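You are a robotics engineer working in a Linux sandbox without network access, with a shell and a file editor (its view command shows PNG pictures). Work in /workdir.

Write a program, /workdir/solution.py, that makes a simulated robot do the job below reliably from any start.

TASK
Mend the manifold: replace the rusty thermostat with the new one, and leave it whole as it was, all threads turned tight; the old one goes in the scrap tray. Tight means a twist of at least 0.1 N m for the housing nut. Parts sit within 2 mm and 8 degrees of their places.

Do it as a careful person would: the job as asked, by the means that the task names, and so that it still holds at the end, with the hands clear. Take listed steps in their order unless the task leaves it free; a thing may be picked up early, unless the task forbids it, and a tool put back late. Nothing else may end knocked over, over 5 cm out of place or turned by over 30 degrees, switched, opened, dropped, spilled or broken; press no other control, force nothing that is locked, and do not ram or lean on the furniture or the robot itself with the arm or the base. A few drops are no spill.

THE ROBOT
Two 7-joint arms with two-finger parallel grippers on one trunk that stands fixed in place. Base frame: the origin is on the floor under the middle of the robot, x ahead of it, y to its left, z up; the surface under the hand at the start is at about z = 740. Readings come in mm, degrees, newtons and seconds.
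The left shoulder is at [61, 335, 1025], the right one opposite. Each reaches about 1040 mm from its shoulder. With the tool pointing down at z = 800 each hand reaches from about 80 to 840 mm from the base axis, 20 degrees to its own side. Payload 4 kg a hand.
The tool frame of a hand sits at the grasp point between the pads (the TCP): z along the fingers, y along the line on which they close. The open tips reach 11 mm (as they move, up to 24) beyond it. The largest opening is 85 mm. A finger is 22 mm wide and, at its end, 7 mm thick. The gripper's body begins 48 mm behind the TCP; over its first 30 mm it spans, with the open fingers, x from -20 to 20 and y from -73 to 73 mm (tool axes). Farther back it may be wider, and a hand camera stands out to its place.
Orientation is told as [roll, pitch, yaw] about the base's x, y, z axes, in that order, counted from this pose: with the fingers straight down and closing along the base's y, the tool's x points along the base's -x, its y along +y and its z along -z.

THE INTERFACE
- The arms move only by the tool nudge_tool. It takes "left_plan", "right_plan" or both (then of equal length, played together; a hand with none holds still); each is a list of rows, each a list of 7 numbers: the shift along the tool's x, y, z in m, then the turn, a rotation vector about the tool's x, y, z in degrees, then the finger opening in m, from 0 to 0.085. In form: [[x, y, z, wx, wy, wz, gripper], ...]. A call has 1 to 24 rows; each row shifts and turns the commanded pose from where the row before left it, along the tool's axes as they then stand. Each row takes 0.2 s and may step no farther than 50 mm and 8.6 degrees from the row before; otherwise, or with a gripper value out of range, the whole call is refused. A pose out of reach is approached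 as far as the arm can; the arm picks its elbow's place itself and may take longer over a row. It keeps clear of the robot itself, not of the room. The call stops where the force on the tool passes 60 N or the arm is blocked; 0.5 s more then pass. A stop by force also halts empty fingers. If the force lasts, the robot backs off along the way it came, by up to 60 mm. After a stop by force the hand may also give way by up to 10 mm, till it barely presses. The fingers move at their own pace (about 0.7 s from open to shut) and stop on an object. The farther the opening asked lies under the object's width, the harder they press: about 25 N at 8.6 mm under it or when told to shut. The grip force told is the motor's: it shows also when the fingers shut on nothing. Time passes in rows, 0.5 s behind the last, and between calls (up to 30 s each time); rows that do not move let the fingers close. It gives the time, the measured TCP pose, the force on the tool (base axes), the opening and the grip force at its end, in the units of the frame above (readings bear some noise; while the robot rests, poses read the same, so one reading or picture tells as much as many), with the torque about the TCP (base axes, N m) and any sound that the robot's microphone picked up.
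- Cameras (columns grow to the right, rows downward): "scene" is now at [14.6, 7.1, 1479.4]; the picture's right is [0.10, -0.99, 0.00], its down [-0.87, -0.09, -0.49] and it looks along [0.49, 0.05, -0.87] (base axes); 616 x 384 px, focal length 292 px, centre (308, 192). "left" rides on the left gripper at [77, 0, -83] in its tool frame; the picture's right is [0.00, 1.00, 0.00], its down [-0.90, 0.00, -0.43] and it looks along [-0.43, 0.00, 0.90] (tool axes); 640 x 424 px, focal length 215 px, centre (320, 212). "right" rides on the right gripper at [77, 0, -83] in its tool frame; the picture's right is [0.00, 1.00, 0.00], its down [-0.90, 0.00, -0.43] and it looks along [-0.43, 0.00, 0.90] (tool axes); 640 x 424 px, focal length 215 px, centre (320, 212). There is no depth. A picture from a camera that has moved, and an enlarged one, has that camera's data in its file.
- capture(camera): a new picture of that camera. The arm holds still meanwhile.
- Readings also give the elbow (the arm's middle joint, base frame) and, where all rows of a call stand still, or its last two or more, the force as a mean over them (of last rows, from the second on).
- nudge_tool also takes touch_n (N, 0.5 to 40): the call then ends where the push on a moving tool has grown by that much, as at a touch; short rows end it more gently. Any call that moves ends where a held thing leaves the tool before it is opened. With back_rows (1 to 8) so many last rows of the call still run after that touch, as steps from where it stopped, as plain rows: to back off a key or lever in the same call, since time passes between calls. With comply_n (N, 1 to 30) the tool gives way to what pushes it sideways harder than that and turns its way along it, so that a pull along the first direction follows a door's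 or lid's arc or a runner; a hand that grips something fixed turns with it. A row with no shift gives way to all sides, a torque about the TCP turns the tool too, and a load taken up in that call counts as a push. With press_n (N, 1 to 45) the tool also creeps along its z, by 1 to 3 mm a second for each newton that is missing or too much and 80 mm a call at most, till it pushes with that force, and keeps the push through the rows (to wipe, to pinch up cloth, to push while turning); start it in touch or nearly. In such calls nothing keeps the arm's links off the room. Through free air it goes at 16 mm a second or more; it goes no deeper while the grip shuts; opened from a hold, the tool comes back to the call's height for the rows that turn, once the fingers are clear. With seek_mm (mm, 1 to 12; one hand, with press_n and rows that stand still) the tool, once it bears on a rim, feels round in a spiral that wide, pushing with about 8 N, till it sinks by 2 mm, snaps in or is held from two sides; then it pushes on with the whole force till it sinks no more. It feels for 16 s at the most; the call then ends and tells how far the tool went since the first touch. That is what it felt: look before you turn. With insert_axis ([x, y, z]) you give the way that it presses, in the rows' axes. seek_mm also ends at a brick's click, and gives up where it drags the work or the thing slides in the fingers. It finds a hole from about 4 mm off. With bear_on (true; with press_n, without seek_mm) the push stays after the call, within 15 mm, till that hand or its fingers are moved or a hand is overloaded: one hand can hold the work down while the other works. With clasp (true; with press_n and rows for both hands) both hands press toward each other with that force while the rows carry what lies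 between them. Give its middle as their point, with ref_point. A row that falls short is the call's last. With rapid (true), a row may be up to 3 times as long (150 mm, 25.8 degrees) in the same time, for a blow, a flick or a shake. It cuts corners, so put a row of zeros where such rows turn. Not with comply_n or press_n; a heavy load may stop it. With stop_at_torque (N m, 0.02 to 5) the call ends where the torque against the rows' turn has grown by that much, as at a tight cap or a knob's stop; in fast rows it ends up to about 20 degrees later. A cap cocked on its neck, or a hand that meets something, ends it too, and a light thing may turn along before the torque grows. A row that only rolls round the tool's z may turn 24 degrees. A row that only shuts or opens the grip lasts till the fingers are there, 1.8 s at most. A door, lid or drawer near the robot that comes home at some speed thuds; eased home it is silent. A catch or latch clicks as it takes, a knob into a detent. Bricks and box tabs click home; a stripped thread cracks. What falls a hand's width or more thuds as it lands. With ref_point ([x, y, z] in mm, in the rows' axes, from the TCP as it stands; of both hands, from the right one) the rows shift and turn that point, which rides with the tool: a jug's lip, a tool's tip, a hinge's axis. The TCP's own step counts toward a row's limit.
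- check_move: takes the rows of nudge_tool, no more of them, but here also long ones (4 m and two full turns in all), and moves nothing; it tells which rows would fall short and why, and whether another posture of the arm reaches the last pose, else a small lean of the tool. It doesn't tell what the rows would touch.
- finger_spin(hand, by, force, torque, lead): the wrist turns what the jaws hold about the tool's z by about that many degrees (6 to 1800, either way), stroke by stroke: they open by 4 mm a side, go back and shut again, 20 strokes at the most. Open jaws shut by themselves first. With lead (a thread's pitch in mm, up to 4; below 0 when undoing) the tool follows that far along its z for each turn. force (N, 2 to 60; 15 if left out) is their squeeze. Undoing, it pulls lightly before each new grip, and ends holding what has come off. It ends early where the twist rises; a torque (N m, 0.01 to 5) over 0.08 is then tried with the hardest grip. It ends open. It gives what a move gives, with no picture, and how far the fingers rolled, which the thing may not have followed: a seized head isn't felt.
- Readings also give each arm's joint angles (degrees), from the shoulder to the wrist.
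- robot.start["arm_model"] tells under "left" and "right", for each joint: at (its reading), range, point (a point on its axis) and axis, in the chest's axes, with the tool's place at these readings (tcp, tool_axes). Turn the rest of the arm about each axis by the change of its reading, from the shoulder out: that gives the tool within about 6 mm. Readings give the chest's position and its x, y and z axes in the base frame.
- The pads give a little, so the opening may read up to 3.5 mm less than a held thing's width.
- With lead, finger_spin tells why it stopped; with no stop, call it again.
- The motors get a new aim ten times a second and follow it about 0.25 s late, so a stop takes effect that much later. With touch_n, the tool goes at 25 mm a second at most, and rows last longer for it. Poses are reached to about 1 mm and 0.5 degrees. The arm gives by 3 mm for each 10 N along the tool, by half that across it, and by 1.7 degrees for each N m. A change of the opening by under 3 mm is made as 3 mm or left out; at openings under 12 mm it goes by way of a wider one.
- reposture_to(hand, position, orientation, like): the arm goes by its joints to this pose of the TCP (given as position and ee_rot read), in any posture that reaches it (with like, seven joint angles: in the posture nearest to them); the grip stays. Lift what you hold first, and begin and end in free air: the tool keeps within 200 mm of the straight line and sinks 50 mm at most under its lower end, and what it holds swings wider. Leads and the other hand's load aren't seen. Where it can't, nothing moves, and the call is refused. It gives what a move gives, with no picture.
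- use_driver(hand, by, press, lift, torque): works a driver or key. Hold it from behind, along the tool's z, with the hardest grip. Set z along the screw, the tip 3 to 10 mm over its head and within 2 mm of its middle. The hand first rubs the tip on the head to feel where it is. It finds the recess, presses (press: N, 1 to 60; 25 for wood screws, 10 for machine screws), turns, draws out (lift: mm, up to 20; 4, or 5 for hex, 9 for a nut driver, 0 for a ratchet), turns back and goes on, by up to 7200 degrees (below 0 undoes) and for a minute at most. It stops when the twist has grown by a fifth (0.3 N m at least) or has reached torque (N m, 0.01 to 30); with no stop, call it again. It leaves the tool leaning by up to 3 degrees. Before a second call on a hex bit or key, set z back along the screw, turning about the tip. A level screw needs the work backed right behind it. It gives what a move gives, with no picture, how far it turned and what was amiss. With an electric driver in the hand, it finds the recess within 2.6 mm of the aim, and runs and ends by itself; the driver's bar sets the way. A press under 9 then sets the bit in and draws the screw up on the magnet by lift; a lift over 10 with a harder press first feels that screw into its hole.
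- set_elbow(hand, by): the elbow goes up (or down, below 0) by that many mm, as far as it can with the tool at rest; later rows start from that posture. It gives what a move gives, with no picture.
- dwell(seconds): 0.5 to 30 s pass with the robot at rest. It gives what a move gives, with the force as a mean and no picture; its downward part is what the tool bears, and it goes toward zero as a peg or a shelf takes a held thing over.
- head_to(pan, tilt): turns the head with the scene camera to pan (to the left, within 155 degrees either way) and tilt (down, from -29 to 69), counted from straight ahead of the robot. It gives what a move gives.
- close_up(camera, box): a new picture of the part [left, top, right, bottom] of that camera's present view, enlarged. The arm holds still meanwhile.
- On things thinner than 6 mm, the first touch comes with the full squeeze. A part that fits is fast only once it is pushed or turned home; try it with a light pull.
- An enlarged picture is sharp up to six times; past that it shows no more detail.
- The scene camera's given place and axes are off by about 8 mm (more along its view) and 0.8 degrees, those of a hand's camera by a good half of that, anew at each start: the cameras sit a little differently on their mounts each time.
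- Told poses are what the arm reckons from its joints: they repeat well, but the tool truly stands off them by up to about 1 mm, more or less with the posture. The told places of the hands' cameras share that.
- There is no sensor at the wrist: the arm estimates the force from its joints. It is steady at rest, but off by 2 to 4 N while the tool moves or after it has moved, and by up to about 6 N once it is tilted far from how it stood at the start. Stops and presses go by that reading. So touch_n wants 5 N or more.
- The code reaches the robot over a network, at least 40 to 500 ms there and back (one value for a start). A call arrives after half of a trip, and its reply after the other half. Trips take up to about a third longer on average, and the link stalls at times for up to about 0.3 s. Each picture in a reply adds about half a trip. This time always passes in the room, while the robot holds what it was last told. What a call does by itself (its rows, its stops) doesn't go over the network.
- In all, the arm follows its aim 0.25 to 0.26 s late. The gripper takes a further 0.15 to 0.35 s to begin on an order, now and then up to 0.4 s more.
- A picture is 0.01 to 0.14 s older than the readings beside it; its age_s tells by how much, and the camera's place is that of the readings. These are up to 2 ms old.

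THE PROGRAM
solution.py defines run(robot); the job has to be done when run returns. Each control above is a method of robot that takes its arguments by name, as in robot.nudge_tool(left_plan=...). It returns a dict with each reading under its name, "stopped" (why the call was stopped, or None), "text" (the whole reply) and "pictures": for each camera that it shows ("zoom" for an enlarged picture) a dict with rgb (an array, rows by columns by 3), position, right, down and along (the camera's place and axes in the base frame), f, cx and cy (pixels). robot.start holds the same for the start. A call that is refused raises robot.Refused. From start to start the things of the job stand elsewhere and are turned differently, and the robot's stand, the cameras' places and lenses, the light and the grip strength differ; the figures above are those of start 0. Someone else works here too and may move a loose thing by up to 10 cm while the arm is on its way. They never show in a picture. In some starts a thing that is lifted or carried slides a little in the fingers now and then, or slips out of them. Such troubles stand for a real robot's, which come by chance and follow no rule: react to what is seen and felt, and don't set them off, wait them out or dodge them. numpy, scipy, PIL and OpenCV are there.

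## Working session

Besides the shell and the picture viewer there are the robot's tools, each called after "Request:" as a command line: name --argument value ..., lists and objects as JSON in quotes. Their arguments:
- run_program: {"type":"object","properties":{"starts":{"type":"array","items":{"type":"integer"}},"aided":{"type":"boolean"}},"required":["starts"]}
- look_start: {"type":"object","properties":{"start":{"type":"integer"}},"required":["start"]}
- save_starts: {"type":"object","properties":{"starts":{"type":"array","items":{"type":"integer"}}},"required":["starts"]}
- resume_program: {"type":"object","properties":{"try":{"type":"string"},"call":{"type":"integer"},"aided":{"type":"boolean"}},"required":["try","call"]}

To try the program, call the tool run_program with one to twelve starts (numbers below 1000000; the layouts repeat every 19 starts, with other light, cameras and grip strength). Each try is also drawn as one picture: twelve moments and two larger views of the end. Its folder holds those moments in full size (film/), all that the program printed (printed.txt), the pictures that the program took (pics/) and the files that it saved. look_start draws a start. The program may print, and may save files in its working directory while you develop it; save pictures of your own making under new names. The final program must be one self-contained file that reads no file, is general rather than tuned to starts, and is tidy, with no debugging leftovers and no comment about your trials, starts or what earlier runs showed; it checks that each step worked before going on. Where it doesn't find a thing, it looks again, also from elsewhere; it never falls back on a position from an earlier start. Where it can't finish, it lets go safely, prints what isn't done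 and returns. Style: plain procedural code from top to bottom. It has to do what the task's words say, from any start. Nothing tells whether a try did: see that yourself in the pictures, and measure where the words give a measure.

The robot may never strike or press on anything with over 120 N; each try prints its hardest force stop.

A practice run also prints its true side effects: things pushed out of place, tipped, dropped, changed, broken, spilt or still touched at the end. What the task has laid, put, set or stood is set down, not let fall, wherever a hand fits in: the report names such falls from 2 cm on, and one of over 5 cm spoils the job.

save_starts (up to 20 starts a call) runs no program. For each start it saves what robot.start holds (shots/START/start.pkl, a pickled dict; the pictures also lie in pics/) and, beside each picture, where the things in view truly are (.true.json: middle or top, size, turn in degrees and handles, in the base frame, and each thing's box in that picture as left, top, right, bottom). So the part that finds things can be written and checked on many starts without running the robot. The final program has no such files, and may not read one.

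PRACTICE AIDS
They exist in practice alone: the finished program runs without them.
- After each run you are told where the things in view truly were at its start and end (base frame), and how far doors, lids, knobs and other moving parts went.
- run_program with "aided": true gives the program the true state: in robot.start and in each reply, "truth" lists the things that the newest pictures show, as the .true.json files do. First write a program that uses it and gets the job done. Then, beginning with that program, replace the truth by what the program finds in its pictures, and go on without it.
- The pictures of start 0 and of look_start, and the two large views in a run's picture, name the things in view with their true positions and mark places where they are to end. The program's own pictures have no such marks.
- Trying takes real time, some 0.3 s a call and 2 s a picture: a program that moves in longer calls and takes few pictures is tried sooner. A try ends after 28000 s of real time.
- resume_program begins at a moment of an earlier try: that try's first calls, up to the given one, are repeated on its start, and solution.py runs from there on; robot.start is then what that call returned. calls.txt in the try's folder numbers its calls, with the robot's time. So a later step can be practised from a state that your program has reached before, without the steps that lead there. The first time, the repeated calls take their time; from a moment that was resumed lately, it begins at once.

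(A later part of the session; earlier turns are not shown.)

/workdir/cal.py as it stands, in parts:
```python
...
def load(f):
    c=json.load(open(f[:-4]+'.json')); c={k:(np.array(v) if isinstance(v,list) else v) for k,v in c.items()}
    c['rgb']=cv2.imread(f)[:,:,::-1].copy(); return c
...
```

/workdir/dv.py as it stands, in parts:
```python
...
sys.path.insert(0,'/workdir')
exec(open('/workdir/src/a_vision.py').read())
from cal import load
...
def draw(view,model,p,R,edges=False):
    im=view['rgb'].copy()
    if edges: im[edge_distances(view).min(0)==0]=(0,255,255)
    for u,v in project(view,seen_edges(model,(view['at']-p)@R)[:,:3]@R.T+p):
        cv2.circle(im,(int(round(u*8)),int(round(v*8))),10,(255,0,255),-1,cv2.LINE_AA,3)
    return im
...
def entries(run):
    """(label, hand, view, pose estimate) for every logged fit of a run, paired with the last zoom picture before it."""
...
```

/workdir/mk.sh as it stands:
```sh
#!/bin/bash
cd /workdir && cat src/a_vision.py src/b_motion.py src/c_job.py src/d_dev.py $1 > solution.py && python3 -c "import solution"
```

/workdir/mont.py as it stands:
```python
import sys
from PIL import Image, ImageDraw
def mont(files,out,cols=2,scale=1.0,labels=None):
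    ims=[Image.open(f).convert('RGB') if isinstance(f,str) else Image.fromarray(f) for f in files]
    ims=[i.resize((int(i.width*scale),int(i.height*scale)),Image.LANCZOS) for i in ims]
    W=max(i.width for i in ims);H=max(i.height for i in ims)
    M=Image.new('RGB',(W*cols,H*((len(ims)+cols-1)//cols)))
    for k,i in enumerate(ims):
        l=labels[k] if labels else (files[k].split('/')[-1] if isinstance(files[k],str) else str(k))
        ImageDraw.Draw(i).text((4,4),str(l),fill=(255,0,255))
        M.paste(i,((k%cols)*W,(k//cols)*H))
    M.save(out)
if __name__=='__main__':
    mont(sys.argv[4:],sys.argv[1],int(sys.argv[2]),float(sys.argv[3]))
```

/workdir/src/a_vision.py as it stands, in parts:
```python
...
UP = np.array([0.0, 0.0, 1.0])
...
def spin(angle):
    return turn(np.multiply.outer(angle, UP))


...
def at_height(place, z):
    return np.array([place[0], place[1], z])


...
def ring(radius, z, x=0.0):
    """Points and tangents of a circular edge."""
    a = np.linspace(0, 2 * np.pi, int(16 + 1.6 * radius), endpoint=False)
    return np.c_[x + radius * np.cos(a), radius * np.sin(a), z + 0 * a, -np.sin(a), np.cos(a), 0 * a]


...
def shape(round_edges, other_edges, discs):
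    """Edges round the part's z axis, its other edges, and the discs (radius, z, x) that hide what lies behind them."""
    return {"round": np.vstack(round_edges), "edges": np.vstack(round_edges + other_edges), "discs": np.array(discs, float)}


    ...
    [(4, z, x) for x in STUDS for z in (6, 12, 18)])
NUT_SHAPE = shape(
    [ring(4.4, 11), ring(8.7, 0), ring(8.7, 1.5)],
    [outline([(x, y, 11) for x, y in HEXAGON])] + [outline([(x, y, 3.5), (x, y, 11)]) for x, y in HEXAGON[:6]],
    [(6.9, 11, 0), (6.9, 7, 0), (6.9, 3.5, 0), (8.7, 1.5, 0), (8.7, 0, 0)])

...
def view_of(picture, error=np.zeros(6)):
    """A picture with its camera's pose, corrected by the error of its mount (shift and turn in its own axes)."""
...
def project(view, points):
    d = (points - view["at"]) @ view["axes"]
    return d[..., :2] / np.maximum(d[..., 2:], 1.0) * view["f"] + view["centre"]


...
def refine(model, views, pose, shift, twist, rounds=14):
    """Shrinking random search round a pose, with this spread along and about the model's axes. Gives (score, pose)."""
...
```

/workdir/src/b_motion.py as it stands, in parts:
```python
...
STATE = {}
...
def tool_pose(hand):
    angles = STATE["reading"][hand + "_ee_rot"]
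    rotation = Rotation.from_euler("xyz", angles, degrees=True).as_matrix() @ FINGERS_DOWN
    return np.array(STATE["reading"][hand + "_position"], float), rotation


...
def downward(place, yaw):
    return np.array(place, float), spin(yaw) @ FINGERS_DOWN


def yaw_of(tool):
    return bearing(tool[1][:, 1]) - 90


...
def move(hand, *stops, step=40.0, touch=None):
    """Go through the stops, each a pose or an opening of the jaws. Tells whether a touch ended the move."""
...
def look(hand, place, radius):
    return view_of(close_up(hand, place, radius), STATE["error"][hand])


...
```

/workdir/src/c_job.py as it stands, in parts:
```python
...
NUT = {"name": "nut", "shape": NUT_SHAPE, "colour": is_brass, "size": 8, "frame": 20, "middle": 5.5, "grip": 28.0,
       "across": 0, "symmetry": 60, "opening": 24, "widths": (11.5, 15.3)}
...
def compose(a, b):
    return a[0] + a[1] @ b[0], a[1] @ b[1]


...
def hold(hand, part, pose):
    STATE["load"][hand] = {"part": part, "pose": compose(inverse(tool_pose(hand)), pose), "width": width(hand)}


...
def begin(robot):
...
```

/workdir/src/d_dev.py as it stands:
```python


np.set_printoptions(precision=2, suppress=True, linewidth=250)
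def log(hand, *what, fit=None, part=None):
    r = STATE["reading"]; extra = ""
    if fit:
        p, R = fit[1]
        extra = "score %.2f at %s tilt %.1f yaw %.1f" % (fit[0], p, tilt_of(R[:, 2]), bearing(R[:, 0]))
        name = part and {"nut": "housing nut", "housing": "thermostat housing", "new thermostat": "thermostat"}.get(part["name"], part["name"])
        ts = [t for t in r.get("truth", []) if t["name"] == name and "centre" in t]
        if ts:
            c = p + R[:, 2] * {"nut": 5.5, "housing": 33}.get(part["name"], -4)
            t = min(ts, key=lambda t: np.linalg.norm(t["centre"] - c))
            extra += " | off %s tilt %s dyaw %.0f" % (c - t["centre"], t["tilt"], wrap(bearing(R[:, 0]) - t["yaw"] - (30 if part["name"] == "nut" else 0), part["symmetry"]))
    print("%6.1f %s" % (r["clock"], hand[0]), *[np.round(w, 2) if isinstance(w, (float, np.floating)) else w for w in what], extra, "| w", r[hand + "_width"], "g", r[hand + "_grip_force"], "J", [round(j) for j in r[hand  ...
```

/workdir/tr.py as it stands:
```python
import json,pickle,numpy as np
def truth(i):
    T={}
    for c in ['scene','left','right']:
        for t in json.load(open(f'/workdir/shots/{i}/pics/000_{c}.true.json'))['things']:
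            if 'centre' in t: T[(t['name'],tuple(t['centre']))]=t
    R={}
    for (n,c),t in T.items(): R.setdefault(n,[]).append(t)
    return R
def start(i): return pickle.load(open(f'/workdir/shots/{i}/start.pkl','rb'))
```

```bash
cd /workdir && python3 - <<'E'
s=open('src/a_vision.py').read()
s=s.replace("[ring(4.4, 11), ring(8.7, 0), ring(8.7, 1.5)]","[ring(4.3, 11), ring(8.5, 0), ring(8.5, 1.3)]").replace("(8.7, 1.5, 0), (8.7, 0, 0)","(8.5, 1.3, 0), (8.5, 0, 0)")
s=s.replace('''NUT_SHAPE = shape(''','''STUD_SHAPE = shape(
    [ring(3, 19.2), ring(5.6, 10), ring(12.5, 10)],
    [ring(4, 18.2)],
    [(4, z, 0) for z in (11, 14, 16, 18.2)])
NUT_SHAPE = shape(''')
open('src/a_vision.py','w').write(s)
E
cat >> src/d_dev.py <<'E'


def rejoin(robot, errors):
    robot.start["pictures"] = {c: robot.capture(camera=c)["pictures"][c] for c in ("scene", "left", "right")}
    robot.start.update({k: v for k, v in robot.dwell(seconds=0.5).items() if k != "pictures"})
    begin(robot)
    for hand, e in errors.items():
        STATE["error"][hand] = np.array(e)
E
cat > t10.py <<'E'
from dv import *
for run in ('016_start9','016_start0'):
    for e in entries(run):
        if e['label']=='load' and 850<e['p'][2]<856 and 'w 12' in e['line']:
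            v=view_of(load(e['file']),e['err']); 
            f=max((refine(STUD_SHAPE,[v],(at_height(e['p'],812),np.eye(3)),[s,s,0],0) for s in (1,2,3)),key=lambda f:f[0]); print(e['line'][:150],f[0],f[1][0])
            cv2.imwrite('tmp/o.png',draw(v,STUD_SHAPE,*f[1])[:,:,::-1])
E
python3 t10.py
cat > e1.py <<'E'


def run(robot):
    h = "right"
    rejoin(robot, {h: [2.35, -0.94, 2.75, 0.4, -0.24, -0.33]})
    STATE["jaws"][h] = 0
    tool = tool_pose(h)
    hold(h, NUT, (tool[0] - UP * 28, spin(yaw_of(tool))))
    yaw = yaw_of(tool)
    for off in ([0, 2.4], [0, 1.9], [1.9, 0], [0, -1.4], [-1.4, 0], [0, 0]):
        v = [look(h, tool_pose(h)[0] - UP * 32, 24)]
        nut = compose(tool_pose(h), STATE["load"][h]["pose"])
        f = refine(NUT_SHAPE, v, nut, [1, 1, 0], [0, 0, 1])
        g = max((refine(STUD_SHAPE, v, (at_height(nut[0], 812), np.eye(3)), [s, s, 0], 0) for s in (1, 2, 3)), key=lambda f: f[0])
        log(h, "nut", fit=f, part=NUT); log(h, "stud", fit=g)
        goal = tool_pose(h)[0] + (g[1][0] - f[1][0]) * [1, 1, 0] + tool[1] @ np.r_[off, 0]
        move(h, downward(at_height(goal, 868), yaw))
        move(h, downward(at_height(goal, 862), yaw), step=3, touch=6)
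        lag = (goal - tool_pose(h)[0]) * [1, 1, 0]
        move(h, downward(at_height(goal + lag, 860.5), yaw))
        t = move(h, downward(at_height(goal + lag, 850), yaw), step=1.5, touch=6)
        log(h, "OFF", off, t, (tool_pose(h)[0] - goal) @ tool[1], tool_pose(h)[0][2], STATE["reading"]["right_ft_force"])
        p = STATE["aim"][h][0]
        move(h, downward(p, yaw - 60), step=1)
        log(h, "turned", (tool_pose(h)[0] - goal) @ tool[1], tool_pose(h)[0][2], STATE["reading"]["right_ft_force"], STATE["reading"]["right_moment"])
        z = tool_pose(h)[0][2]
        move(h, downward(p + UP * 4.5, yaw - 60))
        log(h, "pulled", tool_pose(h)[0][2] - z, STATE["reading"]["right_ft_force"])
        move(h, downward(p + UP * 4.5, yaw + 15))
        log(h, "back", tool_pose(h)[0][2] - z, STATE["reading"]["right_ft_force"])
        if tool_pose(h)[0][2] - z < 2.5:
            return
        move(h, downward(at_height(goal, 882), yaw), step=4)
E
./mk.sh e1.py
```

```text
764.6 r load [-1.87 -0.56  0.78] [-0.1   0.19 -1.03] score 0.73 at [484.45 -35.63 852.79] tilt 0.0 yaw 64.9 | off [ 0.45 -0.63 -2.71] tilt 1 dyaw 1 |  0.692249596118927 [484.05 -33.54 812.  ]
1080.3 r load [-2.63 -0.08  2.33] [ 0.1  -0.1  -0.16] score 0.70 at [479.36  57.65 851.37] tilt 0.0 yaw 124.0 | off [ 1.36 -2.35 -4.13] tilt 0 dyaw 0  0.5700855851173401 [477.97  60.36 812.  ]
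681.2 r load [ 0.7  -0.66 -0.61] [0.1  0.1  0.05] score 0.71 at [440.77 -89.38 854.78] tilt 0.0 yaw 123.3 | off [-0.23 -0.38  0.78] tilt 0 dyaw -1 | w 0.05938401818275452 [439.97 -99.46 812.  ]
715.2 r load [-0.02 -0.69  0.54] [-0.   -0.1   1.05] score 0.78 at [ 466.55 -129.75  853.19] tilt 0.0 yaw -148.2 | off [ 0.55 -0.75 -1.31] tilt 0 dyaw 0.5356529951095581 [ 467.64 -129.25  812.  ]
976.7 r load [ 0.06 -1.34 -0.11] [ 0.1  -0.3  -0.63] score 0.78 at [414.81 -51.68 854.18] tilt 0.0 yaw -86.3 | off [ 0.81 -0.68 -2.32] tilt 0 dyaw 1 | 0.46277904510498047 [415.64 -51.06 812.  ]
```

Request:
resume_program --try "runs/016_start9" --call 521 --aided true

```text
start 9: the program ran to its end; ended at 1175 s after 64 calls; force stops 0; side effects: outlet nut is still touched; picture: runs/017_start9/film.png
truly, at the start (base frame, mm): water manifold middle [474.0, 12.0, 785.0], turned -86.0 degrees; thermostat middle [491.0, 391.0, 765.0], turned -28.0 degrees; thermostat housing middle [482.0, 13.0, 845.0], turned -86.0 degrees; housing nut middle [479.0, 59.0, 827.0], turned -86.0 degrees; housing nut middle [484.0, -34.0, 827.0], turned -86.0 degrees; scrap tray top [487.0, -195.0, 744.0], turned -76.0 degrees; spare part board middle [467.0, 330.0, 760.0], turned -125.0 degrees; scrap tray middle [487.0, -195.0, 754.0], turned -76.0 degrees; thermostat leaflet middle [727.0, 57.0, 873.0], turned -100.0 degrees
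truly, at the end (base frame, mm): water manifold middle [474.0, 12.0, 785.0], turned -86.0 degrees; thermostat housing middle [481.0, 13.0, 845.0], turned -86.0 degrees; housing nut middle [479.0, 60.0, 859.0], turned -27.0 degrees; rusty thermostat middle [487.0, -194.0, 768.0], turned -150.0 degrees; scrap tray top [487.0, -194.0, 744.0], turned -76.0 degrees; thermostat leaflet middle [727.0, 57.0, 873.0], turned -100.0 degrees; scrap tray middle [487.0, -194.0, 754.0], turned -76.0 degrees; spare part board middle [467.0, 330.0, 760.0], turned -125.0 degrees; red plug middle [487.0, 667.0, 748.0], turned 0.0 degrees; red plug middle [557.0, 672.0, 748.0], turned 0.0 degrees; red plug middle [522.0, 702.0, 748.0], turned 0.0 degrees
, 66, 66]
1122.9 r OFF [1.9, 0] True [ 0.5   0.24 22.  ] 858.6 [-1.0, 0.5, -0.9]  | w 12.7 g 44.8 J [29, 48, -27, 73, 22, 64, 65]
1124.7 r turned [ 0.8   0.32 21.9 ] 858.7 [-1.1, 1.6, -3.3] [-0.17, -0.15, -0.31]  | w 12.7 g 44.6 J [52, 46, 16, 74, -13, 62, 30]
1125.8 r pulled 4.5 [-0.6, 2.5, -3.0]  | w 12.7 g 44.6 J [52, 45, 16, 74, -13, 62, 30]
1128.0 r back 4.5 [0.0, 0.9, -1.6]  | w 12.7 g 45.1 J [24, 52, -40, 72, 33, 68, 73]
1131.4 r nut score 0.72 at [477.45  62.49 854.  ] tilt 0.1 yaw -56.0 | off [-0.54  0.5  -0.5 ] tilt 1 dyaw 0 | w 12.7 g 45.0 J [25, 49, -37, 71, 29, 69, 61]
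1131.4 r stud score 0.61 at [478.53  60.43 812.  ] tilt 0.0 yaw 0.0 | w 12.7 g 45.0 J [25, 49, -37, 71, 29, 69, 61]
1138.3 r OFF [0, -1.4] True [ 0.24  0.94 24.7 ] 857.3 [0.4, 1.4, -1.9]  | w 12.7 g 44.6 J [25, 51, -36, 73, 30, 66, 60]
1139.9 r turned [-0.59  1.83 24.8 ] 857.2 [2.1, 3.4, -3.0] [-0.16, -0.21, -0.06]  | w 12.7 g 44.9 J [46, 45, 7, 74, -6, 61, 25]
1141.1 r pulled 0.0 [4.1, 5.4, -10.6]  | w 12.7 g 44.8 J [46, 45, 7, 74, -6, 61, 25]
1142.8 r back 5.3 [-0.2, 2.0, -3.0]  | w 12.7 g 44.4 J [20, 54, -49, 73, 40, 71, 68]
1146.4 r nut score 0.72 at [477.63  59.81 854.  ] tilt 0.2 yaw -55.1 | off [-0.36  0.82  0.5 ] tilt 1 dyaw 2 | w 12.7 g 44.6 J [21, 52, -46, 71, 37, 72, 56]
1146.4 r stud score 0.63 at [477.83  60.52 812.  ] tilt 0.0 yaw 0.0 | w 12.7 g 44.6 J [21, 52, -46, 71, 37, 72, 56]
1153.3 r OFF [-1.4, 0] True [ 0.83 -0.07 24.3 ] 857.7 [0.1, 1.7, -1.5]  | w 12.7 g 44.7 J [22, 54, -45, 73, 38, 69, 56]
1155.1 r turned [ 0.14  0.79 24.5 ] 857.5 [1.8, 3.9, -3.7] [0.04, 0.11, 0.04]  | w 12.7 g 44.6 J [42, 45, -2, 74, 1, 61, 20]
1156.2 r pulled 0.0 [3.3, 5.4, -10.5]  | w 12.7 g 44.9 J [42, 45, -2, 74, 1, 61, 20]
1158.0 r back 4.8 [-0.9, 2.4, -2.3]  | w 12.7 g 44.5 J [18, 58, -57, 72, 48, 74, 65]
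1161.3 r nut score 0.72 at [478.19  60.77 853.5 ] tilt 0.3 yaw -55.0 | off [-0.79  0.79 -0.  ] tilt 1 dyaw 2 | w 12.7 g 44.6 J [19, 55, -55, 71, 44, 75, 52]
1161.3 r stud score 0.59 at [477.84  60.77 812.  ] tilt 0.0 yaw 0.0 | w 12.7 g 44.6 J [19, 55, -55, 71, 44, 75, 52]
1168.0 r OFF [0, 0] True [-0.07  0.09 23.4 ] 858.1 [-1.0, 1.4, -1.0]  | w 12.7 g 45.1 J [19, 57, -53, 72, 45, 72, 51]
1169.7 r turned [-0.68  0.64 23.8 ] 857.7 [1.9, 1.2, -1.2] [-0.16, -0.19, 0.05]  | w 12.7 g 44.8 J [37, 46, -11, 74, 9, 61, 14]
1170.8 r pulled 0.0 [3.8, 3.4, -9.7]  | w 12.7 g 44.7 J [37, 46, -11, 74, 9, 61, 14]
1172.6 r back 4.2 [-1.4, 1.9, -3.2]  | w 12.7 g 44.6 J [16, 61, -65, 72, 54, 78, 61]
```

```bash
cd /workdir && cut -c1-140 runs/017_start9/printed.txt | head -16
```

```text
1085.0 r nut score 0.71 at [477.98  59.73 854.6 ] tilt 0.0 yaw -56.1 | off [-0.02 -0.27 -0.9 ] tilt 0 dyaw -0 | w 12.7 g 44.8 J [38, 44, -8,
1085.0 r stud score 0.63 at [477.81  60.36 812.  ] tilt 0.0 yaw 0.0 | w 12.7 g 44.8 J [38, 44, -8, 72, 6, 64, 76]
1091.7 r OFF [0, 2.4] True [ 0.06  0.31 24.2 ] 858.4 [0.7, 1.3, -1.1]  | w 12.7 g 44.8 J [38, 46, -8, 73, 6, 62, 76]
1093.3 r turned [ 0.87  0.72 23.9 ] 858.7 [-0.8, 0.2, -2.0] [0.01, -0.24, -0.25]  | w 12.7 g 44.6 J [61, 49, 36, 74, -29, 66, 40]
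1094.5 r pulled 4.1 [-1.5, 0.8, -3.9]  | w 12.7 g 44.7 J [61, 48, 35, 74, -28, 67, 40]
1096.3 r back 4.4 [1.5, 2.6, -2.6]  | w 12.7 g 45.0 J [32, 48, -21, 72, 17, 64, 84]
1099.7 r nut score 0.71 at [479.97  61.93 853.8 ] tilt 0.3 yaw -55.0 | off [-0.   -0.06 -0.7 ] tilt 0 dyaw 1 | w 12.7 g 45.2 J [34, 46, -18,
1099.7 r stud score 0.62 at [478.14  60.3  812.  ] tilt 0.0 yaw 0.0 | w 12.7 g 45.2 J [34, 46, -18, 71, 14, 66, 71]
1106.5 r OFF [0, 1.9] True [-0.37 -1.31 24.8 ] 857.0 [-3.0, 0.1, -0.4]  | w 12.7 g 44.7 J [34, 47, -18, 73, 14, 62, 71]
1108.1 r turned [-0.54 -1.06 25.1 ] 856.7 [-2.4, -0.3, -1.2] [-0.18, 0.14, 0.04]  | w 12.7 g 44.3 J [56, 47, 26, 74, -21, 64, 35]
1109.3 r pulled 0.0 [-1.1, 0.7, -11.6]  | w 12.7 g 45.3 J [56, 47, 26, 74, -21, 64, 35]
1112.0 r back 2.8 [0.6, 1.8, -1.2]  | w 12.7 g 45.0 J [28, 49, -31, 73, 26, 64, 78]
1115.5 r nut score 0.72 at [478.53  61.15 852.6 ] tilt 0.1 yaw -55.8 | off [-0.47  0.16  0.1 ] tilt 1 dyaw 1 | w 12.7 g 44.4 J [29, 47, -28,
1115.5 r stud score 0.59 at [478.31  60.51 812.  ] tilt 0.0 yaw 0.0 | w 12.7 g 44.4 J [29, 47, -28, 72, 22, 66, 66]
1122.9 r OFF [1.9, 0] True [ 0.5   0.24 22.  ] 858.6 [-1.0, 0.5, -0.9]  | w 12.7 g 44.8 J [29, 48, -27, 73, 22, 64, 65]
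1124.7 r turned [ 0.8   0.32 21.9 ] 858.7 [-1.1, 1.6, -3.3] [-0.17, -0.15, -0.31]  | w 12.7 g 44.6 J [52, 46, 16, 74, -13, 62, 30]
```

```bash
cd /workdir && cat > t11.py <<'E'
from dv import *
for run in ('016_start9','016_start0'):
    for e in entries(run):
        if e['label'] in('last look',) or e['label'].startswith('locate'):
            v=view_of(load(e['file']),e['err'])
            c=project(v,e['p']); r=int(12*v['f']/np.linalg.norm(v['at']-e['p']))
            im=np.log(v['rgb'][max(0,int(c[1])-r):int(c[1])+r,int(c[0])-r:int(c[0])+r].reshape(-1,3)+8.)
            print(run,e['label'],e['p'],np.median(im[:,0]-im[:,2]).round(2),np.median(im[:,0]-im[:,1]).round(2))
E
python3 t11.py; ls runs
```

```text
016_start9 last look [481.35  12.58 811.87] 0.05 -0.01
016_start9 last look [481.17  13.2  808.73] 0.56 0.36
016_start9 locate new thermostat [491.41 394.78 766.18] 0.11 0.05
016_start9 last look [491.41 394.82 766.4 ] -0.01 -0.01
016_start9 locate new thermostat [589.81 434.87 763.15] 0.13 0.06
016_start9 last look [589.73 434.94 762.94] 0.09 0.03
016_start9 locate new thermostat [590.33 434.01 767.61] -0.06 -0.02
016_start9 last look [590.45 434.29 767.51] -0.01 0.01
016_start9 locate new thermostat [481.49  13.91 808.35] -0.05 -0.02
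016_start9 locate housing [ 336.48 -185.33  740.41] 0.0 -0.02
016_start9 last look [ 335.91 -185.59  740.14] 0.09 0.03
016_start9 locate nut [353.21 -74.05 737.52] 0.43 0.13
016_start9 last look [353.12 -74.32 738.66] 0.43 0.14
016_start9 locate nut [343.68  89.15 736.26] 0.44 0.13
016_start9 last look [343.78  88.91 738.51] 0.42 0.13
016_start0 last look [441.83 -89.9  812.03] 0.01 -0.03
016_start0 last look [441.82 -89.97 809.35] 0.57 0.36
016_start0 locate new thermostat [382.39 296.53 758.64] 0.13 0.04
016_start0 last look [382.52 296.96 758.39] 0.12 0.05
016_start0 locate new thermostat [569.83 404.9  759.24] 0.02 -0.01
016_start0 last look [569.09 405.36 758.67] 0.34 0.11
016_start0 locate new thermostat [574.62 405.33 762.61] 0.07 0.02
016_start0 last look [574.03 405.69 762.43] 0.11 0.03
016_start0 locate new thermostat [573.84 404.39 767.73] -0.04 -0.02
016_start0 last look [573.86 404.72 767.64] -0.02 -0.01
016_start0 locate new thermostat [442.28 -89.63 808.05] -0.04 -0.02
016_start0 locate housing [339.53  80.59 740.08] -0.02 -0.04
016_start0 last look [339.18  80.83 740.07] 0.03 -0.02
016_start0 locate nut [ 345.68 -213.06  737.21] 0.36 0.09
016_start0 last look [ 345.86 -212.99  738.63] 0.37 0.09
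016_start0 locate nut [478.2   59.88 738.  ] 0.39 0.11
016_start0 last look [477.83  59.87 737.96] 0.34 0.09
002_start1
004_start0
005_start10
005_start9
006_start10
007_start10
008_start10
009_start0
009_start9
010_start0
011_start0
011_start3
011_start5
011_start9
012_start0
013_start0
014_start0
015_start0
015_start3
015_start5
015_start9
016_start0
016_start5
016_start9
017_start9
```

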